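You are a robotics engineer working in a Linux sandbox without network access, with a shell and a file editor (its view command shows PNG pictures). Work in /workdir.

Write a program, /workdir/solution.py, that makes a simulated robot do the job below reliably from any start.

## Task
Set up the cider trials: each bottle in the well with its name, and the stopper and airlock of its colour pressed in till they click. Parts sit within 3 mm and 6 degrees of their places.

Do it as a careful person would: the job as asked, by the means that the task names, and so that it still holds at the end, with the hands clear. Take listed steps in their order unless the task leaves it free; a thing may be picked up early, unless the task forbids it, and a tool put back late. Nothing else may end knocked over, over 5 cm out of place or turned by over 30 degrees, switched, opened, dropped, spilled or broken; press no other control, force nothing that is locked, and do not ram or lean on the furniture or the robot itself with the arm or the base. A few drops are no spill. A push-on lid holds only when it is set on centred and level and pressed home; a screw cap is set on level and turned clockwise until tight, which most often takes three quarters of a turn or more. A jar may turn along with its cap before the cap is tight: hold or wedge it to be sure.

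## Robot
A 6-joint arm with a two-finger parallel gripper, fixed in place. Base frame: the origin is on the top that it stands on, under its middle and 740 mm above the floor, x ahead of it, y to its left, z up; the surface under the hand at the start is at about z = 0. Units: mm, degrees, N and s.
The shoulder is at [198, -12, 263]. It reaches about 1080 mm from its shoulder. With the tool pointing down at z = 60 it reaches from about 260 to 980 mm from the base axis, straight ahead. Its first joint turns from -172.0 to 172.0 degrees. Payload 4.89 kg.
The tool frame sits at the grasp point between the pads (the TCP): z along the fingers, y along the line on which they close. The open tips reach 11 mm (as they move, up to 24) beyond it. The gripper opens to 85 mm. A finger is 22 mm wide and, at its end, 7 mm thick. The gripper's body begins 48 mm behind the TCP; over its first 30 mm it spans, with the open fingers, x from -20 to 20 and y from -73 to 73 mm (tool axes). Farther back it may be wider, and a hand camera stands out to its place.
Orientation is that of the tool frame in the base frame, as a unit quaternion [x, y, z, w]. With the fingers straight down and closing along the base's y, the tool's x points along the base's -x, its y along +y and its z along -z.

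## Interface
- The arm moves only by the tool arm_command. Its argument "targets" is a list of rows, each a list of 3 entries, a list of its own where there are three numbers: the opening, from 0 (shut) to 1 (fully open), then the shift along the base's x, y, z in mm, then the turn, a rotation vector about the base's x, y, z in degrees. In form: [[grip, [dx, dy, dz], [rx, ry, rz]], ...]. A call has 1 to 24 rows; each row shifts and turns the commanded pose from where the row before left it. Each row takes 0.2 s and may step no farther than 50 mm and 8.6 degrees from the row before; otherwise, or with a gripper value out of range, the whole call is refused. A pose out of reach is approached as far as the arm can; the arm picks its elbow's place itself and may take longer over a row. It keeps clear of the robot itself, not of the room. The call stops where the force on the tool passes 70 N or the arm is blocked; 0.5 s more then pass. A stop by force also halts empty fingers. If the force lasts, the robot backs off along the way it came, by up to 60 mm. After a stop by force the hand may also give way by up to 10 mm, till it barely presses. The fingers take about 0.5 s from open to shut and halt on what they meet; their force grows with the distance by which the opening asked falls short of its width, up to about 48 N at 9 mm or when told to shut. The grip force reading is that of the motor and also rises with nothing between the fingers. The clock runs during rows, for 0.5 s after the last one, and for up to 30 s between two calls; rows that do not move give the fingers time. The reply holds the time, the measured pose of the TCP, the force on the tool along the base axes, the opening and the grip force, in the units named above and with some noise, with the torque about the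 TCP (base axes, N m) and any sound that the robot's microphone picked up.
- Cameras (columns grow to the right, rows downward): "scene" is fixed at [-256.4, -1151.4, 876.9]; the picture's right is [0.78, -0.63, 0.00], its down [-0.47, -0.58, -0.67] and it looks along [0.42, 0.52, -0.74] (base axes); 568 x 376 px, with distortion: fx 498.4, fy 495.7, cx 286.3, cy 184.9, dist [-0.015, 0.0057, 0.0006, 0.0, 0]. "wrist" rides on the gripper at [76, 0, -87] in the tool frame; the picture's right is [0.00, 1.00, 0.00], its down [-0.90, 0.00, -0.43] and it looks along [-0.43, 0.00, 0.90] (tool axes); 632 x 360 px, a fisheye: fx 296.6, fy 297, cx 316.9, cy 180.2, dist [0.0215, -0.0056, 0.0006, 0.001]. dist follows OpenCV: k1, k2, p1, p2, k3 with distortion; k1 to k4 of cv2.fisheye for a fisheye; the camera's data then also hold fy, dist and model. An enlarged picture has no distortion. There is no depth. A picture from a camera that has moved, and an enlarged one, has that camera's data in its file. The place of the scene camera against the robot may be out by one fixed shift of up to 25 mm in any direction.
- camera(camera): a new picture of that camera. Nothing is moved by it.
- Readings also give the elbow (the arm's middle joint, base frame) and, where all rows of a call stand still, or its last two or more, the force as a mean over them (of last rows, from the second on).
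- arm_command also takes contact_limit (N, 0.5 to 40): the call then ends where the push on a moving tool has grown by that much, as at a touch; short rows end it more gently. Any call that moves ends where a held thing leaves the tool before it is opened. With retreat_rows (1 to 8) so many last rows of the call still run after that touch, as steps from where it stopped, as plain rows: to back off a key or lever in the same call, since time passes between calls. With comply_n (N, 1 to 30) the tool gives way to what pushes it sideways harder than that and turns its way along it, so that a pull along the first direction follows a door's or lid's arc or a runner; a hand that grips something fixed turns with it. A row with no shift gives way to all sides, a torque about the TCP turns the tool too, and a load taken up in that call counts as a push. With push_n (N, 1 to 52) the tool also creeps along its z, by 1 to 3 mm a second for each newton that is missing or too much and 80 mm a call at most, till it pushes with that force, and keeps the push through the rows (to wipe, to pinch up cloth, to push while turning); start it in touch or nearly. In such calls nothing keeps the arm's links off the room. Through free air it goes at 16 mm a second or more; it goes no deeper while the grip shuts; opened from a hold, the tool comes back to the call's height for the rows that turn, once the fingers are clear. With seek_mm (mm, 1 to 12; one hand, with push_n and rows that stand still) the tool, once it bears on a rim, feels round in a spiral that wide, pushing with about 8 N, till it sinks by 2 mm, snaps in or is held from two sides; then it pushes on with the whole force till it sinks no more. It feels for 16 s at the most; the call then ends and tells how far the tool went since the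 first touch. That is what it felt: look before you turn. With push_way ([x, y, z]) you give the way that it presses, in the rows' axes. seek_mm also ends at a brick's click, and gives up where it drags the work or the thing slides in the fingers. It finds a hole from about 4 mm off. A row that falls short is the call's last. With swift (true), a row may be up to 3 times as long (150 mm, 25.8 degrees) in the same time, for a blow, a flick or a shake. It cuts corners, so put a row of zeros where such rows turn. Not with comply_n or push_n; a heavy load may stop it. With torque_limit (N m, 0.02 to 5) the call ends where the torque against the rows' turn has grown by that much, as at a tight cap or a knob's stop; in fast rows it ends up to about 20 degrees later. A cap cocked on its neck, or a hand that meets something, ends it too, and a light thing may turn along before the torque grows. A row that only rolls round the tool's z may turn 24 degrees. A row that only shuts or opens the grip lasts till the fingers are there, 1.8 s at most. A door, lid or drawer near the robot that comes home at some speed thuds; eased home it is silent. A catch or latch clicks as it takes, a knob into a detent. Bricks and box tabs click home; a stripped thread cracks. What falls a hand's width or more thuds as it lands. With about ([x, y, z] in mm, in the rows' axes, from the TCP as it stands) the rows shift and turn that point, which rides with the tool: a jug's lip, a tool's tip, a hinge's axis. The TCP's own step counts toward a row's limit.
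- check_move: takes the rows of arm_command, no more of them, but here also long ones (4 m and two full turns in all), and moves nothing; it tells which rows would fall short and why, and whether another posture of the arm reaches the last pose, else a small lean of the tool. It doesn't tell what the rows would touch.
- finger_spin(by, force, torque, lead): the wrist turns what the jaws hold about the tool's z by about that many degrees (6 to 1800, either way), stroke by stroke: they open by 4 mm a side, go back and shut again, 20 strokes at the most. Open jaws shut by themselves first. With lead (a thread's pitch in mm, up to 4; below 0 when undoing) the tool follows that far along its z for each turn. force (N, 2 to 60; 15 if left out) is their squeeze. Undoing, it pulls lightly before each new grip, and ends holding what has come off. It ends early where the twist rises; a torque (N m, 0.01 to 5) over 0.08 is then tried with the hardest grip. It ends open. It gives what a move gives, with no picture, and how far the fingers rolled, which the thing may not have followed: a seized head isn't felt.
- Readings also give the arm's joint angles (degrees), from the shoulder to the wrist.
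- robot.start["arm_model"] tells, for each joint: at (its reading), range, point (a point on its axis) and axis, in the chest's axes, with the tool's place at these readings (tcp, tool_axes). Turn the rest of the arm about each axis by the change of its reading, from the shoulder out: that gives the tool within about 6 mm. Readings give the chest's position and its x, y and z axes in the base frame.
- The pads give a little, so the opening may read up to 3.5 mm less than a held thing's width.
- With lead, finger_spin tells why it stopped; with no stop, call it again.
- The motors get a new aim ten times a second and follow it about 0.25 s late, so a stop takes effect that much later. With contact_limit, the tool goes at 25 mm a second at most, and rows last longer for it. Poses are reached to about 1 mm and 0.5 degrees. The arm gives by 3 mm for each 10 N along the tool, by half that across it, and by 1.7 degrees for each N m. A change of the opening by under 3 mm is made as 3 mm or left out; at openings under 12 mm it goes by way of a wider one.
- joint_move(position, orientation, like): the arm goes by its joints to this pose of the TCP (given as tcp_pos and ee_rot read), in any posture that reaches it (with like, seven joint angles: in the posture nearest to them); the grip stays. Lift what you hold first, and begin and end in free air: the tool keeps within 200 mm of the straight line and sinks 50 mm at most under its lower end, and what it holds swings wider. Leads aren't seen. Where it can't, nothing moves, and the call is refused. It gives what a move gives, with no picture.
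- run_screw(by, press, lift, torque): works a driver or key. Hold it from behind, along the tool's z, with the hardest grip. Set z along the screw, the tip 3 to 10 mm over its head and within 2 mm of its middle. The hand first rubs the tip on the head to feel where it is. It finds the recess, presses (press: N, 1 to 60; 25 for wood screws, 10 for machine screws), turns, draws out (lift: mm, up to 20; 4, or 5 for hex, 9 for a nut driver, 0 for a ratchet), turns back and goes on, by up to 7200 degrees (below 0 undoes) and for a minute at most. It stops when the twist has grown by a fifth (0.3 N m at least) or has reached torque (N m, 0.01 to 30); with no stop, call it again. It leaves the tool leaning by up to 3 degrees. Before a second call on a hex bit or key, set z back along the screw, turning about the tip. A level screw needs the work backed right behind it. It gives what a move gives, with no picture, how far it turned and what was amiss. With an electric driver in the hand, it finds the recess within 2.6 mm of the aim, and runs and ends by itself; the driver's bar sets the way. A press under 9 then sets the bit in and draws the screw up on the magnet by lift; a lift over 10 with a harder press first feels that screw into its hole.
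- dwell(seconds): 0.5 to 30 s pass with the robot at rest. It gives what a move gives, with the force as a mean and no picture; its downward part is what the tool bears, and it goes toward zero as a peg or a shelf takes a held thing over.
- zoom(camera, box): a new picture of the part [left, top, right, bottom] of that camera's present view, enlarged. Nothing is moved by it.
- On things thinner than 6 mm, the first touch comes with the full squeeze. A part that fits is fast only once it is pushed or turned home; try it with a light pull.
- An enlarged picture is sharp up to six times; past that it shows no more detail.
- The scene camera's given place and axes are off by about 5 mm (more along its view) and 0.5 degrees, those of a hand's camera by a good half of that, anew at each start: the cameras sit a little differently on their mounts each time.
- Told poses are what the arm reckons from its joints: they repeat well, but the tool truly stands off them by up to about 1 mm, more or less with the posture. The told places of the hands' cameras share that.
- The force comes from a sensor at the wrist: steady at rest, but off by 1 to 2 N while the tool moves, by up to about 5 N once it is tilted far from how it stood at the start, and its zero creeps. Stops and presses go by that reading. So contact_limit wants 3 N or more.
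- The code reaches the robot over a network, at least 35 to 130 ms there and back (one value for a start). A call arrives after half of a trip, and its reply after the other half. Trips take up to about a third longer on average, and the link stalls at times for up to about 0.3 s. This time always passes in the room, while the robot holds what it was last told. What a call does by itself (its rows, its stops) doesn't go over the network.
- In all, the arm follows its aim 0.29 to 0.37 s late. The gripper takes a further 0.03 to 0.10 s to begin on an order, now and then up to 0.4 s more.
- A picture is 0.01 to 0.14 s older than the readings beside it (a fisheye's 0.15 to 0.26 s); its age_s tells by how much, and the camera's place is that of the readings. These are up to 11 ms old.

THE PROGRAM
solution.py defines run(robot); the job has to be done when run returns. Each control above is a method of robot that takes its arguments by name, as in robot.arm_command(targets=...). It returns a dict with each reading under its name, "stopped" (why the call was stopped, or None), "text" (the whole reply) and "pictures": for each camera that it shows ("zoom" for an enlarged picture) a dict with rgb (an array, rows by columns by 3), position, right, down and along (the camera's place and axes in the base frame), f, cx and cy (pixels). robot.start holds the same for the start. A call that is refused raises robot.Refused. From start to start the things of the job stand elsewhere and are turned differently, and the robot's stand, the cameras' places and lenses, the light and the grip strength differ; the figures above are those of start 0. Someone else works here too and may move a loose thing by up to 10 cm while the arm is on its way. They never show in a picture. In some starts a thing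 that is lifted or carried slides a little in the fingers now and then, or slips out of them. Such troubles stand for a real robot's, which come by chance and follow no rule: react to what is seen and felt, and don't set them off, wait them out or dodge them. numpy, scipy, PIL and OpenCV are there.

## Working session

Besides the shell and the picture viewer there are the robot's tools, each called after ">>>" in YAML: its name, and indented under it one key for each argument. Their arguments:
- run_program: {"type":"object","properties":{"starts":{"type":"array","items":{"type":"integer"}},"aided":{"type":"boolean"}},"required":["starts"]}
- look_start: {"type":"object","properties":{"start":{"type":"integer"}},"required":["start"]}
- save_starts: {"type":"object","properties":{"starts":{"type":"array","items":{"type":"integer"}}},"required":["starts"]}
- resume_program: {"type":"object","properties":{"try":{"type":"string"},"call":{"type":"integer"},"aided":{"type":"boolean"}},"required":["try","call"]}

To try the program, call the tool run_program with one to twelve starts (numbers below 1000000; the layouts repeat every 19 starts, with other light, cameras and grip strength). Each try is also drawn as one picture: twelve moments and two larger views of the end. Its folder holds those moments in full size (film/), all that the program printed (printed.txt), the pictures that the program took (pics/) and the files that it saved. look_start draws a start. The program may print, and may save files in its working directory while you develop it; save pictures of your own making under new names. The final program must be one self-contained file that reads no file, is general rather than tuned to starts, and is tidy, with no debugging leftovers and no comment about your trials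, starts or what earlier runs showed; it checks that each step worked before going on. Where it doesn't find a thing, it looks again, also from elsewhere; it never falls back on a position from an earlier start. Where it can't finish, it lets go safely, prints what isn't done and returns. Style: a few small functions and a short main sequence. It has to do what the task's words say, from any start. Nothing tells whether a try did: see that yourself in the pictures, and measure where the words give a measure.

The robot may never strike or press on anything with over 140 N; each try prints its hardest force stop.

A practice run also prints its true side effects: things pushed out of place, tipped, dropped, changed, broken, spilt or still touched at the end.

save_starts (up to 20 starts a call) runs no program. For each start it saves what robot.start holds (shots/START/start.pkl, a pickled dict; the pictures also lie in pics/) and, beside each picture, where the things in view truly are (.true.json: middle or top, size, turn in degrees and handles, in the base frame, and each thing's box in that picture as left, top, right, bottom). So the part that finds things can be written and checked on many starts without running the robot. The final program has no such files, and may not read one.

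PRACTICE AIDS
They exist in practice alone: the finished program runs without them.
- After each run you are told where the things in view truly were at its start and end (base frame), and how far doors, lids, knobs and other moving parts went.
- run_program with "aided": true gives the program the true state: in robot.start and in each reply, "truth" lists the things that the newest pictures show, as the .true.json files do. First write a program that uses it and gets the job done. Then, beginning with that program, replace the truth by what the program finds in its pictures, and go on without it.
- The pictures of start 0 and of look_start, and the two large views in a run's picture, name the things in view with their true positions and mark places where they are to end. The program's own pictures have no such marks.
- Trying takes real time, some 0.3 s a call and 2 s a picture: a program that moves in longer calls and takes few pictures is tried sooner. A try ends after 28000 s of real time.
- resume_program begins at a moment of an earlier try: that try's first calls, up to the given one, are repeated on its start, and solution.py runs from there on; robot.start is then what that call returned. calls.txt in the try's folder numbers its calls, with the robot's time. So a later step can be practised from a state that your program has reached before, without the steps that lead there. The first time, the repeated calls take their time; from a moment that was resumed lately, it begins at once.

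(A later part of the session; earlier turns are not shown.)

```bash
cd /workdir && cat src/b_vision.py src/c_fit.py
```

```text
# ---------------------------------------------------------------- pictures

def ramp(value, low, high):
    return np.clip((value - low) / (high - low), 0, 1)


def blur(image, sigma):
    return cv2.GaussianBlur(image, (0, 0), sigma)


def wood_tone(rgb):
    """Logarithm of the table's colour, from a picture that the table fills for the most part."""
    logs = np.log(rgb.reshape(-1, 3) + 6.0)
    green, blue = logs[:, 1] - logs[:, 0], logs[:, 2] - logs[:, 0]
    return np.median(logs[(blue < -0.5) & (green > 0.55 * blue) & (logs[:, 0] > 4.2)], 0)


def colour_maps(rgb, wood):
    """Maps of what each pixel looks like, judged against the wood so that the light doesn't matter."""
    logs = np.log(blur(rgb.astype(np.float32), 0.7) + 6)
    green, blue = logs[..., 1] - logs[..., 0], logs[..., 2] - logs[..., 0]
    wood_green, wood_blue = (wood[1:] - wood[0]).astype(np.float32)
    hue = green - blue * wood_green / wood_blue
    light = logs[..., 1] - np.float32(wood[1])
    greenish = ramp(green, -0.13, -0.01)
    maps = {"red": ramp(-hue, 0.17, 0.32) * ramp(light - 1.8 * hue, -1.2, -0.8),
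            "yellow": ramp(hue + 0.06 * np.minimum(light + 0.4, 0), 0.03, 0.11) * ramp(-blue, 0.45, 0.8) * (1 - greenish),
            "green": ramp(hue, 0.1, 0.22) * greenish * ramp(logs[..., 1], 2.5, 3.0),
            "white": ramp(blue / wood_blue, 0.62, 0.45) * ramp(light, -0.3, 0.0),
            "dark": ramp(light, -0.35, -0.9), "shine": light, "shade": -light}
    core = ramp(abs(hue) / (cv2.dilate(abs(hue), np.ones((5, 5))) + 0.01), 0.25, 0.55)
    maps.update({colour: maps[colour] * core for colour in COLOURS})
    woody = ramp(abs(hue), 0.14, 0.08) * ramp(blue / wood_blue, 0.5, 0.65)
    maps["coloured"] = np.maximum.reduce([maps[colour] for colour in COLOURS])
    maps["knobbly"] = ramp(blur(np.maximum(light - blur(light, 2.5), 0) * cv2.erode(woody, None), 3), 0.01, 0.06)
    return maps


class View:
    """An undistorted picture and the place that it was taken from."""

    def __init__(self, picture, wood=None, mount=np.eye(4)):
        self.rgb, self.focal = picture["rgb"], picture["f"]
        self.middle = np.array([picture["cx"], picture["cy"]])
        self.told = frame(np.asarray(picture["position"]), picture["along"], picture["right"])
        self.mount, self.smooth = mount, blur(self.rgb.astype(np.float32), 0.8)
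        self.maps = colour_maps(self.rgb, wood_tone(self.rgb) if wood is None else wood)
        self.clear = self.blanked(np.ones(self.rgb.shape[:2], np.uint8), picture.get("fingers", ()))
        self.clear[[0, -1]] = self.clear[:, [0, -1]] = 0

    @property
    def eye(self):
        return (self.told @ self.mount)[:3, 3]

    def project(self, points):
        pose = self.told @ self.mount
        local = (points - pose[:3, 3]) @ pose[:3, :3]
        return self.middle + self.focal * local[..., :2] / np.maximum(local[..., 2:], 1)

    def scale(self, points):
        """Pixels to the millimetre at these points."""
        return self.focal / np.maximum((points - self.eye) @ self.told[:3, 2], 20)

    def cells(self, points):
        column, row = np.moveaxis(self.project(points) + 0.5, -1, 0)
        return np.clip(row, 0, self.rgb.shape[0] - 1).astype(int), np.clip(column, 0, self.rgb.shape[1] - 1).astype(int)

    def shows(self, points):
        return self.clear[self.cells(points)] > 0

    def blanked(self, image, bodies):
        image = image.copy()
        for points in bodies:
            if np.all((points - self.eye) @ self.told[:3, 2] > 30):
                cv2.fillConvexPoly(image, cv2.convexHull(np.int32(self.project(points).round())), 0)
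        return image

    def without(self, name, bodies):
        """The same view with these convex bodies blanked out in one map."""
        view = copy.copy(self)
        view.maps = {**self.maps, name: self.blanked(self.maps[name], bodies)}
        return view

    def sample(self, name, points):
        """The map's values at these points, and whether the picture shows them."""
        cells = self.cells(points)
        return self.maps[name][cells] * self.clear[cells], self.clear[cells]


def mean_over(views, name, points):
    values, seen = np.sum([view.sample(name, points) for view in views], 0)
    return values / np.maximum(seen, 1)


# ---------------------------------------------------------------- searching pictures for a shape

SEARCH_ORDER = (BOTTLE, AIRLOCK, STOPPER)


def best_guesses(score, guesses, spread, count):
    """Climbs from the best distinct guesses (rows of place and direction); gives them best first."""
    marks = np.concatenate([score(batch) for batch in np.array_split(guesses, len(guesses) // 4000 + 1)])
    starts = []
    while len(starts) < count and marks.max() > -np.inf:
        starts.append(guesses[np.argmax(marks)])
        alike = (np.linalg.norm(guesses[:, :3] - starts[-1][:3], axis=1) < 3 * spread[0])
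        marks[alike & (guesses[:, 3:] @ starts[-1][3:] > 0.6)] = -np.inf
    best, random = np.array(starts), np.random.default_rng(0)
    for step in 0.78 ** np.arange(10):
        trials = best[:, None] + step * np.array(spread) * random.normal(size=(len(best), 60, 6))
        trials[:, 0], trials[..., 3:] = best, unit(trials[..., 3:])
        marks = score(trials.reshape(-1, 6)).reshape(len(best), -1)
        best = trials[np.arange(len(best)), marks.argmax(1)]
    order = np.argsort(-marks.max(1))
    return best[order], marks.max(1)[order]


def plate_corners(x, margin=0.0):
    return grid((-1, 1), (-1, 1), [0]) * (*np.add(PLATE_HALF, margin), 0) + (x, PLATE_OFFSET, PLATE_TOP)


def plate_points(x):
    return grid(x + np.array([-32, -16, 0, 16, 32]), PLATE_OFFSET + np.array([-9, 9]), [RACK_TOP])


def leaflet_points(across, up):
    return grid(across, up) @ np.array([[1, 0, 0], [0, LEAFLET_LEAN / LEAFLET_HEIGHT, 1]])


# Looks of the fixtures in their own frames: (map, weight, points).
LOOKS = {
    "rack": [("coloured", 1.0, np.vstack([plate_points(x) for x in WELLS])),
             ("coloured", -0.7, grid((-133, -45, 45, 133), (-53, -25, 25), [RACK_TOP])),
             ("dark", 0.5, np.vstack([circle(16, (x, 0, RACK_TOP), 5) for x in WELLS])),
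             ("white", -1.0, grid((-110, -40, 40, 110), (-100, 75), [0]))],
    "leaflet": [("white", 0.6, leaflet_points(np.linspace(-203, 203, 12), (6, 60, 130, 200, 255))),
                ("white", 0.4, leaflet_points(np.linspace(-204, 204, 14), [5])),
                ("white", -0.6, grid(np.linspace(-200, 200, 12), (-6, -25), [0])),
                ("white", -0.4, leaflet_points((-230, -216, 216, 230), (5, 25, 50)))],
    "board": [("knobbly", 0.7, np.array([boss[:3] for boss in BOSSES])),
              ("knobbly", -0.3, grid((-115, -60, 0, 60, 115), (-75, 75), [0])),
              ("shine", 0.8, np.vstack([circle((r + hole) / 2, (x, y, z), 5) for x, y, z, r, hole in BOSSES])),
              ("dark", 0.5, np.array([boss[:3] for boss in BOSSES[::2]])),
              ("dark", -0.6, grid((-80, -27, 27, 80), (-45, 0, 45), [BOARD_TOP]))],
}


def find_fixture(name, views, around, span, step):
    """The pose of the rack, the leaflet or the board near a point, and how well it matches."""
    def score(guesses, looks=LOOKS[name]):
        poses = frame(guesses[:, :3], UP, guesses[:, 3:])
        return sum(weight * mean_over(views, look, apply(poses, points)).mean(1) for look, weight, points in looks)

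    reach = np.arange(-span, span + 1, step)
    spots = grid(around[0] + reach, around[1] + reach, [0], np.arange(0, 360, 10))
    guesses = np.hstack([spots[:, :3], heading(spots[:, 3])])
    look, _, points = LOOKS[name][0]
    rough = score(guesses, [(look, 1, points[::len(points) // 6])])
    best, marks = best_guesses(score, guesses[np.argsort(-rough)[:6000]], (step / 2, step / 2, 0, 0.07, 0.07, 0), 16)
    return frame(best[0, :3], UP, best[0, 3:]), marks[0]


def well_colours(views, rack):
    """Which well has which name, told by the colour of its plate."""
    match = {(colour, x): mean_over(views, colour, apply(rack, plate_points(x))).mean()
             for colour in COLOURS for x in WELLS}
    order = max(itertools.permutations(WELLS), key=lambda xs: sum(match[pair] for pair in zip(COLOURS, xs)))
    return dict(zip(COLOURS, order))


@lru_cache
def stencils(kind):
    """For each 10 degrees of viewing angle: points and weights, + on the part's colour and - beside it."""
    size, count, random = 100, 70, np.random.default_rng(0)
    points, weights = np.zeros((19, 2 * count, 3)), np.zeros((19, 2 * count))
    discs = [(h, np.interp(h, *np.transpose(rings)), 1 + coloured) for coloured, *rings in kind.pieces
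             for h in np.arange(rings[0][0], rings[-1][0], 0.5)]
    discs += [(kind.half_length, kind.hole[1], 1)] if kind.hole else []
    for index, view_angle in enumerate(np.radians(np.arange(0, 181, 10))):
        cos, sin = np.cos(view_angle), np.sin(view_angle)
        paint, depth = np.zeros((2, 2 * size, 2 * size), np.float32)
        for h, r, value in sorted(discs, key=lambda disc: disc[0] * cos):
            for image, grow, fill in ((paint, 0, value), (depth, 7, h * cos)):
                axes = (round(r * abs(cos) + grow), round(r + grow))
                cv2.ellipse(image, (round(size + h * sin), size), axes, 0, 0, 360, float(fill), -1)
        inside = cv2.erode((paint == 2).astype(np.uint8), None) > 0
        gap = cv2.distanceTransform((paint != 2).astype(np.uint8), cv2.DIST_L2, 3)
        if inside.sum() > 150:
            rows, columns = np.hstack([np.array(np.nonzero(area))[:, random.choice(area.sum(), count, False)]
                                       for area in (inside, (gap > 1) & (gap < 6.5))])
            points[index] = np.column_stack([columns - size, rows - size, depth[rows, columns]])
            weights[index] = np.repeat([1, -1], count) / count
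    return points, weights


def lowest_point(kind, centres, axes):
    heights, radii = kind.rings.T
    upright = axes[:, 2:]
    return centres[:, 2] + (heights * upright - radii * np.sqrt(np.maximum(1 - upright ** 2, 0))).min(1)


def likeness(kind, colour, views, guesses):
    """How well a part at each guess would explain the colour in the pictures, 1 at the most."""
    points, weights = stencils(kind)
    centres, axes = guesses[:, :3], guesses[:, 3:]
    total, count = 0, 0.25
    for view in views:
        toward = unit(view.eye - centres)
        index = np.round(angle(toward, axes) / 10).astype(int)
        values, seen = view.sample(colour, apply(frame(centres, toward, axes + 1e-4), points[index]))
        counts = (seen.mean(1) > 0.85) & (weights[index, 0] > 0)
        total, count = total + counts * np.sum(values * weights[index], 1), count + counts
    return total / count


def resting_guesses(kind, spots):
    """Each spot with the part upright, upside down, leaning and lying in all directions."""
    tilts = (0, 90) if kind is BOTTLE else (0, 50, 90, 130, 180)
    axes = np.array([np.sin(np.radians(tilt)) * heading(yaw) + np.cos(np.radians(tilt)) * UP
                     for tilt in tilts for yaw in (np.arange(0.0, 360, 30) if tilt % 180 else np.zeros(1))])
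    guesses = np.hstack([np.repeat(spots, len(axes), 0), np.tile(axes, (len(spots), 1))])
    floor = lowest_point(kind, guesses[:, :3], guesses[:, 3:])
    return guesses[(floor > -8) & (floor < RACK_TOP + 8)]


def likely_spots(kind, colour, views, around, span):
    """Points near a place that every picture shows in the part's colour, or as a bottle's glass."""
    reach = np.arange(-span, span + 1, 7)
    spots = grid(around[0] + reach, around[1] + reach, (15, 25, 36, 48))
    if kind is not BOTTLE:
        return spots[mean_over(views, colour, spots) > 0.5]
    upright = grid(around[0] + reach, around[1] + reach, [kind.half_length])
    labels = spots[(spots[:, 2] == 25) & (mean_over(views, colour, spots) > 0.5)][::3]
    lying = (labels[:, None] + circle(25, 3 * UP, 6)).reshape(-1, 3)
    return np.vstack([upright[mean_over(views, "dark", upright + 45 * UP) > 0.6], lying])


def same_colour(kind, colour, world):
    """Known bodies that could be mistaken for the part: its name plate and the larger parts of its colour."""
    bodies = [apply(world.fixtures["rack"], plate_corners(world.wells[colour], 1.5))]
    for other in SEARCH_ORDER[:SEARCH_ORDER.index(kind)]:
        if (other, colour) in world.parts:
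            pose = world.parts[other, colour].pose
            bodies += [apply(pose, piece_points(piece)) for piece in other.pieces if piece[0]]
    return bodies


def guess_part(kind, colour, views, world, around, span):
    """Likely places of a part near a point, best first, each with its mark."""
    def score(guesses):
        centres, axes = guesses[:, :3], guesses[:, 3:]
        floor = lowest_point(kind, centres, axes)
        intrusion = np.maximum(kind.rings[:, 1].max() - 4 - world.distance(centres), 0)
        mark = likeness(kind, colour, views, guesses) - 0.03 * intrusion - np.maximum(0.002 * floor, -0.02 * floor)
        if kind is BOTTLE:
            glass = mean_over(views, "dark", centres[:, None] + np.array([[28], [45], [60]]) * axes[:, None])
            mark += 0.5 * (glass.mean(1) - 1) - 0.6 * abs(axes[:, 2]) * np.hypot(axes[:, 0], axes[:, 1])
        return mark

    spots = likely_spots(kind, colour, views, around, span)
    guesses = resting_guesses(kind, spots[world.distance(spots) > 8])
    if not len(guesses):
        return []
    best, marks = best_guesses(score, guesses, (5, 5, 3, 0.2, 0.2, 0.2), 10)
    return [(Part(kind, colour, frame(guess[:3], guess[3:])), mark) for guess, mark in zip(best, marks)]


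# ---------------------------------------------------------------- fitting an outline to a picture's edges

def motion(step):
    """The pose that shifts by the first three numbers and turns by the last three."""
    return shifted(turned(step[..., 3:]), step[..., :3])


def rim(view, points):
    """The boundary of a convex body as the view sees it: points on it and their outward directions."""
    pixels = view.project(points)
    order = cv2.convexHull(pixels.astype(np.float32), returnPoints=False)[:, 0]
    order = np.append(order, order[0])
    sides = np.diff(pixels[order], axis=0)
    run = np.r_[0, np.cumsum(np.linalg.norm(sides, axis=1))]
    along = np.arange(0.5, run[-1], max(1.5 * view.scale(points[0]), 2))
    spots = np.column_stack([np.interp(along, run, column) for column in points[order].T])
    return spots, unit(sides[np.searchsorted(run, along) - 1] @ ((0, -1), (1, 0)))


def label_edge(bottle, view, height, outward):
    """The stretch of the label's upper or lower edge that faces the view."""
    middle = bottle.centre + height * bottle.axis
    points, normals = rim(view, apply(bottle.pose, circle(BOTTLE.rings[:, 1].max(), height * UP, 64)))
    front = angle(points - middle, view.eye - points) < 82
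    away = view.project(points + outward * bottle.axis) - view.project(points)
    return bottle.colour, points[front], (normals * np.sign(np.sum(normals * away, 1, keepdims=True)))[front]


def part_outline(part, pose, view):
    """The part's silhouette and its opening as stretches of (look inside, points, outward directions)."""
    part = part.at(pose)
    rims = [rim(view, apply(part.pose, piece_points(piece))) for piece in part.kind.pieces]
    stretches = []
    for piece, (points, normals) in zip(part.kind.pieces, rims):
        beside = view.project(points) + 0.6 * view.scale(part.centre) * normals
        free = np.all([np.sum((beside[:, None] - view.project(others)) * outward, -1).max(1) > 0
                       for others, outward in rims], 0)
        stretches.append((part.colour if piece[0] else "shade", points[free], normals[free]))
    if part.kind is BOTTLE:
        (low, _), (high, _) = BOTTLE.pieces[1][1:]
        stretches[:1] = label_edge(part, view, low, -1), label_edge(part, view, high, 1)
    if part.kind.hole and angle(part.axis, view.eye - part.centre) < 48:
        height, radius = part.kind.hole
        stretches.append(("shade", *rim(view, apply(part.pose, circle(radius, height * UP, 48)))))
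    return stretches


def fixture_outline(name, wells, pose, view):
    """The flat markings and faces by which a fixture is measured."""
    if name == "rack":
        faces = [(colour, plate_corners(x)) for colour, x in wells.items()]
        faces += [("shine", circle(RIM_RADIUS, (x, 0, PLATE_TOP), 64)) for x in WELLS]
    elif name == "board":
        faces = [("shine", grid((-1, 1), (-1, 1), [1]) * (*BOARD_HALF, BOARD_TOP))]
        for x, y, top, radius, hole in BOSSES:
            faces += [("shine", circle(radius, (x, y, top), 32)), ("shade", circle(hole, (x, y, top), 32))]
    else:
        faces = [("white", leaflet_points((-LEAFLET_HALF_WIDTH, LEAFLET_HALF_WIDTH), (1, 120)))]
    faces = [(look, apply(pose, points)) for look, points in faces]
    return [(look, *rim(view, points)) for look, points in faces if view.scale(points).max() < view.focal / 60]


def crossings(view, look, points, normals, reach):
    """Edges with this look on their inner side: which point each is near, its offset in mm, its strength."""
    scale = view.scale(points)
    stride = max(scale.mean() / 3, 1)
    count = int(reach * scale.mean() / stride) + 4
    steps = np.arange(-count, count + 1) * stride
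    spots = (view.project(points)[:, None] + steps[:, None] * normals[:, None]).astype(np.float32)
    rgb, inside = (cv2.remap(image, spots, None, cv2.INTER_LINEAR, borderMode=cv2.BORDER_REPLICATE)
                   for image in (view.smooth, view.maps[look]))
    slope = np.linalg.norm(rgb[:, 2:] - rgb[:, :-2], axis=-1)
    before, here, after = slope[:, 1:-3], slope[:, 2:-2], slope[:, 3:-1]
    strength = (ramp(here / (np.linalg.norm(rgb[:, 3:-3], axis=-1) + 40), 0.02, 0.16) * (here > before) * (here >= after)
                * ramp(inside[:, :-6] + inside[:, 1:-5] - inside[:, 5:-1] - inside[:, 6:], 0.2, 0.9))
    offset = steps[3:-3] + stride * (before - after) / np.minimum(2 * (before + after) - 4 * here, -1e-6)
    index, step = np.nonzero(strength)
    return index, offset[index, step] / scale[index], strength[index, step]


def sensitivity(view, points, normals, pivot):
    """How far each point moves along its normal for a motion of the thing and for one of the camera."""
    camera = view.told @ view.mount
    local = apply(np.linalg.inv(camera), points)
    push = np.column_stack([normals, -np.sum(normals * local[:, :2], 1) / local[:, 2]])
    pull, lever = push @ camera[:3, :3].T @ pivot[:3, :3], apply(np.linalg.inv(pivot), points)
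    return np.hstack([pull, np.radians(np.cross(lever, pull)), -push, -np.radians(np.cross(local, push))])


def gather_edges(views, outline, pose, pivot, world, reach):
    slopes, edges, count = [np.zeros((0, 12))], [np.zeros((3, 0))], 0
    for view in views:
        for look, points, normals in outline(pose, view):
            seen = view.shows(points) & ~world.hides(points, view.eye)
            if seen.any():
                index, offset, strength = crossings(view, look, points[seen], normals[seen], reach)
                slopes.append(sensitivity(view, points[seen], normals[seen], pivot))
                edges.append([index + count, offset, strength])
                count += seen.sum()
    index, offset, strength = np.hstack(edges)
    return np.vstack(slopes), index.astype(int), offset, strength


def fit_outline(views, outline, pose, world, spread, reach, pivot=None, mount_spread=(1e-3,) * 6):
    """Moves the pose, and the camera on its mount, till the outline lies on edges.

    The spreads say how far each may plausibly move (mm and degrees, in the pivot's axes).
    Gives the new pose and the share of the visible outline that lies on an edge.
    """
    pivot = pose if pivot is None else pivot
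    first, mount, state = np.linalg.inv(pivot) @ pose, views[0].mount, np.zeros(12)
    stiffness = 1 / np.r_[spread, mount_spread] ** 2
    for width in np.geomspace(reach / 2, 0.5, 7):
        slopes, index, offset, strength = gather_edges(views, outline, pose, pivot @ motion(state[:6]), world, 3 * width)
        step = np.zeros(12)
        for _ in range(4):
            pull = strength * np.exp(-0.5 * ((offset - (slopes @ step)[index]) / width) ** 2)
            total, moment = (np.bincount(index, values, len(slopes)) for values in (pull, pull * offset))
            trust = 1 / (total + 0.2) / (1 + width ** 2)
            step = np.linalg.solve(slopes.T * total * trust @ slopes + np.diag(stiffness),
                                   slopes.T @ (moment * trust) - stiffness * state)
        state += step
        pose = pivot @ motion(state[:6]) @ first
        for view in views:
            view.mount = mount @ motion(state[6:])
    return pose, np.sum(total > 0.15) / (len(slopes) + 10)


def fit_part(part, views, world, spread=(10, 10, 10, 20, 20, 20), reach=6, pivot=None):
    others = world.changed(drop=[part])
    pose, support = fit_outline(views, partial(part_outline, part), part.pose, others, spread, reach, pivot)
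    return part.at(pose), support


def fit_fixture(name, pose, views, world, reach=10, spread=(20, 20, 0.7, 0.2, 0.2, 5), **options):
    others = replace(world, fixtures={key: value for key, value in world.fixtures.items() if key != name})
    return fit_outline(views, partial(fixture_outline, name, world.wells), pose, others, spread, reach, **options)


def at_rest(part):
    """The part set exactly upright, and on the table, where it is so within what a fit can tell."""
    pose = frame(part.centre, UP, part.pose[:3, 0]) if angle(part.axis, UP) < 9 else part.pose
    floor = lowest_point(part.kind, pose[None, :3, 3], pose[None, :3, 2])[0]
    return part.at(shifted(pose, -floor * UP) if floor < 3 else pose)


def colouring(part, views):
    return likeness(part.kind, part.colour, views, np.r_[part.centre, part.axis][None])[0]


def find_part(kind, colour, views, world, around, span):
    """The place near a point that best explains both colour and edges: (part, mark), 1 at the most."""
    world = world.changed(drop=[Part(kind, colour, None)])
    blanked = [view.without(colour, same_colour(kind, colour, world)) for view in views]
    home = world.home(kind, colour)
    guesses = guess_part(kind, colour, blanked, world, around, span)
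    guesses.append((home, colouring(home, blanked) if np.abs(home.centre - around)[:2].max() < span else 0))
    best = None, 0
    for guess, mark in guesses:
        if mark > max(guesses[0][1] - 0.2, 0.2):
            part, support = fit_part(guess, views, world)
            hovering = np.clip(world.distance(part.surface()).min() - 3, 0, 10)
            mark = (support + colouring(part, blanked)) / 2 - 0.012 * hovering
            best = max(best, (at_rest(part), mark), key=lambda pair: pair[1])
    return best
```

```bash
cd /workdir && cat src/d_arm.py src/e_plan.py src/f_look.py
```

```text
# ---------------------------------------------------------------- driving the arm and its camera

STILL = np.zeros((1, 6))
AIM = 20.0      # what is looked at lies this far above the camera's axis, clear of the fingers


def difference(start, end):
    """The shift and the turn that lead from one pose to the other."""
    turn = Rotation.from_matrix(end[..., :3, :3] @ np.swapaxes(start[..., :3, :3], -1, -2))
    return np.concatenate([end[..., :3, 3] - start[..., :3, 3], turn.as_rotvec(degrees=True)], -1)


def rows_needed(steps, stride=46.0):
    return np.maximum(np.linalg.norm(steps[..., :3], axis=-1) / stride, np.linalg.norm(steps[..., 3:], axis=-1) / 8)


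def split(step, stride=46.0):
    count = int(rows_needed(step, stride)) + 1
    return np.tile(step / count, (count, 1))


class Arm:
    """The arm with its hand camera, and what they last reported."""

    def __init__(self, robot):
        self.robot, self.opening, self.clicks = robot, FULL_OPENING, 0
        self.lens = robot.camera(camera="wrist")["pictures"]["wrist"]
        self.note(robot.start)

    def note(self, reply):
        self.pose = shifted(turned(Rotation.from_quat(reply["ee_rot"]).as_rotvec(degrees=True)), reply["tcp_pos"])
        self.joints = np.delete(reply["joint angles"], 2)
        self.force = np.array(reply.get("mean force", reply["contact_force"]))
        self.width, self.grip = reply["gripper_width"], reply["grasp_force"]
        self.clicks += "snap" in str(reply.get("heard"))

    def send(self, steps, **options):
        """Runs the steps; tells whether they ran to their end."""
        rows = [[self.opening / FULL_OPENING, step[:3].tolist(), step[3:].tolist()] for step in steps]
        for first in range(0, len(rows), 24):
            reply = self.robot.arm_command(targets=rows[first:first + 24], **options)
            self.note(reply)
            if reply["stopped"] or "out of reach" in reply["text"]:
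                return False
        return True

    def rest(self, rows=3):
        self.send(np.repeat(STILL, rows, 0))

    def set_jaws(self, opening):
        self.opening = float(np.clip(opening, 0, FULL_OPENING))
        self.rest()

    def move(self, pose, stride=46.0, **options):
        """Goes straight to the pose; tells whether it got there."""
        return self.send(np.vstack([split(difference(self.pose, pose), stride), STILL]), **options)

    def settle(self, pose):
        """Goes straight to a pose in free air and trims what is left."""
        for _ in range(3):
            if not self.move(pose, 25):
                raise Trouble("the hand was stopped")
            if np.abs(difference(self.pose, pose)).max() < 0.5:
                return

    def follow(self, route):
        poses = [self.pose]
        for start, end in zip(route, route[1:]):
            fine = forward(np.linspace(start, end, 21))[0]
            count = int(np.ceil(20 * rows_needed(difference(fine[:-1], fine[1:])).max() - 0.01))
            poses += list(forward(np.linspace(start, end, count + 1))[0][1:])
        steps = [split(difference(a, b), 49) for a, b in zip(poses, poses[1:])]
        if not self.send(np.vstack(steps + [STILL])):
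            raise Trouble("the arm was stopped on its way")

    def picture(self, point, radius):
        """An enlarged picture of the hand camera that shows a ball round the point."""
        camera = self.pose @ CAMERA
        x, y, z = (point - camera[:3, 3]) @ camera[:3, :3]
        off_axis = np.arctan2(np.hypot(x, y), z) * unit(np.array([x, y]))
        middle = np.array([self.lens["cx"], self.lens["cy"]]) + self.lens["f"] * off_axis
        half = max(self.lens["f"] * np.arctan(radius / np.linalg.norm((x, y, z))), 40)
        size = np.array(self.lens["rgb"].shape[1::-1])
        box = np.r_[np.clip(middle - half, 0, size - 40), np.clip(middle + half, 40, size)]
        picture = self.robot.zoom(camera="wrist", box=[int(edge) for edge in box])["pictures"]["zoom"]
        return {**picture, "fingers": [apply(self.pose, hull) for hull in finger_hulls(self.width)]}


def vantage_points(world, joints, points, distance, wanted=UP, right=None, apart=()):
    """Postures, best first, from which the camera sees the points from about the wanted direction."""
    centre = points.mean(0)
    leans = grid(*[np.arange(-60, 61, 10)] * 2)
    directions = unit(np.column_stack([np.tan(np.radians(leans)), np.ones(len(leans))]))
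    eyes = centre + distance * directions
    cost = angle(directions, wanted) + 120 * world.hides(points, eyes[:, None]).mean(1)
    for eye in apart:
        cost += 4 * np.maximum(32 - angle(directions, eye - centre), 0)
    rights = heading(np.arange(0.0, 360, 20))
    cameras = frame(eyes[:, None], -directions[:, None], rights) @ turned((-AIM, 0, 0))
    postures = inverse(cameras @ np.linalg.inv(CAMERA))
    cost = cost[:, None] + 0.1 * np.abs(postures - joints).max(-1) + (0 if right is None else 0.4 * angle(rights, right))
    best = np.argsort(cost, axis=None)[:np.isfinite(cost).sum()][:900]
    postures, eyes = postures.reshape(-1, 6)[best], eyes[best // len(rights)]
    _, balls, radii = forward(postures)
    sight = np.linspace(eyes, centre, 12, axis=1)[:, 1:, None]
    unblocked = (np.linalg.norm(sight - balls[:, None], axis=-1) - radii).min((1, 2)) > 35
    return postures[unblocked & (clearance(replace(world, floor=CRUISE_HEIGHT), postures, FULL_OPENING) > 26)]


# ---------------------------------------------------------------- choosing a grasp

ROLLS = turned(np.outer(np.arange(0, 360, 15), UP))
BACK_OFF, HOVER = 55.0, 30.0
EASY = 45.0     # a transfer that costs no more than this is good enough


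@dataclass(frozen=True, eq=False)
class Grasp:
    """Where the hand is when it takes a part or lets go of it, and how wide it opens there."""
    cost: float
    tool: np.ndarray
    width: float
    opening: float


@lru_cache
def grips(kind, hold):
    """Batches, best first, of tool poses in the part's frame that pinch this stretch of it, with their costs."""
    radius, low, high = hold
    tip = tip_reach(2 * radius)
    lean, height, depth = grid(np.arange(-180, 180, 10), np.linspace(low - 3, high + 3, 7), (4, 7, 11)).T
    along = heading(lean)[:, (1, 2, 0)] * (1, 1, -1)
    tools = frame(np.outer(height, UP) + (depth - tip)[:, None] * along, along, np.cross((0, 1, 0), along))
    x, _, z = np.moveaxis(apply(np.linalg.inv(tools), np.outer(np.arange(low, high), UP)), -1, 0)
    contact = ramp(np.minimum.reduce([11 - abs(x), tip - z, z - tip + 37]), 0, 7).sum(1)
    sweep = grid(np.arange(-13, 14, 2), [radius + 0.3], tip - np.arange(-2, 60, 2), [0])
    balls = np.vstack([sweep, hand_balls(2 * radius + 0.6)])
    gaps = Part(kind, "", np.eye(4)).distance(apply(tools, balls[:, :3])) - balls[:, 3]
    sight = angle((tools @ CAMERA)[:, :3, 3], UP)
    cost = 50 / np.clip(contact, 1, 15) + 8 * ramp(sight, 30, 12) + 6 * (lean < -10) + (kind is BOTTLE) * 0.3 * abs(lean)
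    order = [index for index in np.argsort(cost) if contact[index] > 2.5 and gaps[index].min() > 0]
    return [(tools[batch], cost[batch]) for batch in np.array_split(order, len(order) // 120 + 1)]


def crowding(world, tools, shifts, opening):
    """A cost for each tool pose that grows as the gaps on its way shrink, infinite if one is too small."""
    gaps = np.array([clearance(world, inverse(shifted(tools, shift)), opening) for shift in shifts])
    return np.where(gaps.min(0) > 1.2, np.sum(16 / np.maximum(gaps, 1), 0), np.inf)


def access(world, part, in_part, width):
    """For each grip the best grasp round the part's axis, with room to open, to back off and to lift."""
    world = world.changed(drop=[part])
    tools = part.pose @ ROLLS @ in_part[:, None]
    joints = inverse(tools)
    cost = (0.08 * angle(tools[..., :3, 2], -UP) + 6 * ramp(joints[..., 2], 40, 8)
            + 6 * ramp(abs(joints[..., 4] - 80), 35, 60) + 3 * ramp(abs(joints[..., 5]), 140, 170))
    cost = np.where(np.isnan(cost), np.inf, cost)
    for lifts in ([0], [25, part.kind.entry + HOVER + 15]):
        live = np.isfinite(cost)
        cost[live] += crowding(world, tools[live], np.outer(lifts, UP), width)
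    live = np.isfinite(cost) & (cost <= np.sort(cost)[:, 7:8])
    backs = np.multiply.outer((0, -20, -BACK_OFF), tools[live][:, :3, 2])
    plays, extra = np.array([16, 10, 6]), np.full((3, *cost.shape), np.inf)
    extra[:, live] = [60 / play + crowding(world, tools[live], backs, width + play) for play in plays]
    cost += extra.min(0)
    return [Grasp(cost[best], tools[best], width, width + plays[extra.argmin(0)[best]])
            for best in enumerate(cost.argmin(1))]


def best_transfer(world, part, targets):
    """The best grasp for taking the part to one of the targets: (cost, grasp, target)."""
    best = np.inf, None, None
    for hold in part.kind.holds:
        if best[0] < EASY or abs(hold[1] * np.hypot(*part.axis[:2])) > 45:
            continue
        for in_part, costs in grips(part.kind, hold):
            picks = access(world, part, in_part, 2 * hold[0]) if costs[0] + 12 < best[0] else []
            usable = [index for index, pick in enumerate(picks) if costs[index] + pick.cost + 5 < best[0]]
            for target in targets if usable else ():
                for index, place in zip(usable, access(world, target, in_part[usable], 2 * hold[0])):
                    if costs[index] + picks[index].cost + place.cost < best[0]:
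                        best = costs[index] + picks[index].cost + place.cost, picks[index], target
    return best


def spare_places(world, part):
    """Ways to set the part down on the clearest patch of table in front of the rack."""
    others = replace(world.changed(drop=[part]), floor=-np.inf)
    spots = apply(world.fixtures["rack"], grid(np.arange(-240, 241, 20), np.arange(-220, -119, 20), [20]))
    reach = np.linalg.norm((spots - SHOULDER)[:, :2], axis=1)
    spot = spots[np.argmax(np.minimum(others.distance(spots), 110) - 0.1 * abs(reach - 580))] * (1, 1, 0)
    upright = [frame(spot + part.kind.half_length * UP, UP)]
    lying = [frame(spot + part.kind.rings[:, 1].max() * UP, heading(yaw)) for yaw in np.arange(0.0, 360, 90)]
    return [part.at(pose) for pose in {BOTTLE: upright, STOPPER: upright + lying, AIRLOCK: lying}[part.kind]]


# ---------------------------------------------------------------- keeping track of the table

SURVEY = ((-280, 0.2), (-130, -0.35), (20, 0.2), (170, -0.35), (320, 0.2))      # place along the rack, lean
RACK_LOOKS = (((0.45, 0), 90), ((0, -0.45), 180), ((-0.45, 0), 270), ((0, 0.2), 0))     # lean, turn
MOUNT_SPREAD = (3, 3, 4, 0.5, 0.5, 0.5)
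SURE = {BOTTLE: 0.42, STOPPER: 0.55, AIRLOCK: 0.5}      # least mark of a part that is seen from near by


class Bench:
    """The arm, and what it knows of the table."""

    def __init__(self, robot):
        self.arm, self.world = Arm(robot), World({}, {}, {})
        self.wood, self.mount, self.surveys = None, np.eye(4), 0
        self.held = None        # the part in the fingers, in the tool's frame
        self.done = set()

    def note(self, part):
        self.world = self.world.changed(add=[part])
        return part

    def loose_parts(self):
        return [part for key, part in self.world.parts.items() if key not in self.done]

    def in_hand(self):
        return self.held.at(self.arm.pose @ self.held.pose)

    def go(self, postures):
        """Goes to the first of the postures to which there is a free way."""
        for joints in postures[:6]:
            route = find_route(self.world, self.arm.joints, joints, self.arm.width, self.held)
            if route is not None:
                return self.arm.follow(route)
        raise Trouble("there is no free way for the arm")

    def view(self, point, radius):
        return View(self.arm.picture(point, radius), self.wood, self.mount)

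    def face(self, points, distance, unhidden=(), **wishes):
        self.go(vantage_points(self.world.changed(drop=unhidden), self.arm.joints, points, distance, **wishes))


def sweep(bench):
    """Wide pictures along the table, each time from other directions."""
    rack, pictures, turn = bench.world.fixtures["rack"], [], bench.surveys
    for x, lean in SURVEY:
        spot = apply(rack, np.array([[x, 0, 40.0]]))
        wanted = rack[:3, :3] @ (-x / 1500 + (0, 0.25, -0.25)[turn % 3], lean if turn % 2 == 0 else -0.15 - lean, 1)
        bench.face(spot, 560, wanted=wanted, right=-rack[:3, 0])
        pictures.append(bench.arm.picture(spot[0], 450))
    bench.surveys += 1
    bench.wood = wood_tone(np.vstack([picture["rgb"].reshape(-1, 3) for picture in pictures]))
    return [View(picture, bench.wood, bench.mount) for picture in pictures]


def measure_rack(bench, wide):
    """Measures the rack from all sides, and with it how the camera sits on its mount."""
    rack, close = bench.world.fixtures["rack"], []
    plates = apply(rack, grid(WELLS, [-30], [RACK_TOP]))
    for lean, turn in RACK_LOOKS:
        bench.face(plates, 340, wanted=rack[:3, :3] @ (*lean, 1), right=rack[:3, :3] @ heading(turn))
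        close.append(bench.view(plates[1], 165))
    rack, _ = fit_fixture("rack", rack, close, bench.world, mount_spread=MOUNT_SPREAD)
    rack, support = fit_fixture("rack", rack, close + wide, bench.world, 6, mount_spread=MOUNT_SPREAD)
    if support < 0.6:
        raise Trouble("the rack was not made out")
    bench.world.fixtures["rack"], bench.mount = rack, close[0].mount


def find_fixtures(bench, views):
    for name, span, step, reach in (("leaflet", 500, 20, 20), ("board", 420, 10, 10)):
        pose, _ = find_fixture(name, views, bench.world.fixtures["rack"][:3, 3], span, step)
        pose, support = fit_fixture(name, pose, views, bench.world, reach)
        if support > 0.25:
            bench.world.fixtures[name] = pose


def find_parts(bench, views):
    for kind, colour in itertools.product(SEARCH_ORDER, COLOURS):
        if (kind, colour) not in bench.done:
            part, mark = find_part(kind, colour, views, bench.world, bench.world.fixtures["rack"][:3, 3], 520)
            bench.world = bench.world.changed(drop=[Part(kind, colour, None)])
            if mark > SURE[kind] - 0.15:
                bench.note(part)


def survey(bench):
    """Finds everything anew that is not home yet."""
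    views = sweep(bench)
    find_fixtures(bench, views)
    find_parts(bench, views)


def first_survey(bench):
    """Finds the rack with the scene camera, then it and all else with the hand camera."""
    scene = View(bench.arm.robot.camera(camera="scene")["pictures"]["scene"])
    axis = scene.told[:3, 2]
    rack, _ = find_fixture("rack", [scene], scene.eye - axis * scene.eye[2] / axis[2], 400, 14)
    bench.world = World({"rack": rack, "leaflet": find_fixture("leaflet", [scene], rack[:3, 3], 500, 20)[0]}, {}, {})
    views = sweep(bench)
    rack, _ = find_fixture("rack", views, rack[:3, 3], 150 * bench.surveys, 12)
    bench.world = World({**bench.world.fixtures, "rack": rack}, {}, well_colours(views, rack))
    find_fixtures(bench, views)
    measure_rack(bench, views)
    find_fixtures(bench, views)
    find_parts(bench, views)


def has_moved(part, view, world):
    """Whether the picture shows the part's known place, and the part isn't there."""
    points = part.surface()
    if np.mean(view.shows(points) & ~world.changed(drop=[part]).hides(points, view.eye)) < 0.8:
        return False
    return fit_part(part, [view], world, (3, 3, 2, 4, 4, 4), 4)[1] < 0.22


def look_closely(bench, part):
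    """Measures a part from two sides: (the part if it is still there, whether things round it have moved)."""
    views, eyes = [], [part.centre + part.axis] * (part.kind is BOTTLE)
    for _ in range(2):
        bench.face(part.surface()[::3], 290 + part.kind.half_length / 2, [part], apart=eyes)
        views.append(bench.view(part.centre, part.kind.half_length + 45))
        eyes.append(views[-1].eye)
    around = bench.view(part.centre, 260)
    found, mark = find_part(part.kind, part.colour, views, bench.world, part.centre, 35)
    if mark < SURE[part.kind]:
        return None, True
    bench.note(found)
    return found, any(has_moved(other, around, bench.world) for other in bench.loose_parts() if other is not found)


def locate(bench, kind, colour):
    """The part as it lies now; the whole table is searched again if it or a neighbour has gone."""
    for attempt in range(3):
        if (kind, colour) in bench.world.parts:
            part, unsettled = look_closely(bench, bench.world.parts[kind, colour])
            if part is not None and (attempt or not unsettled):
                return part
        survey(bench)
    raise Trouble("it was not found")
```

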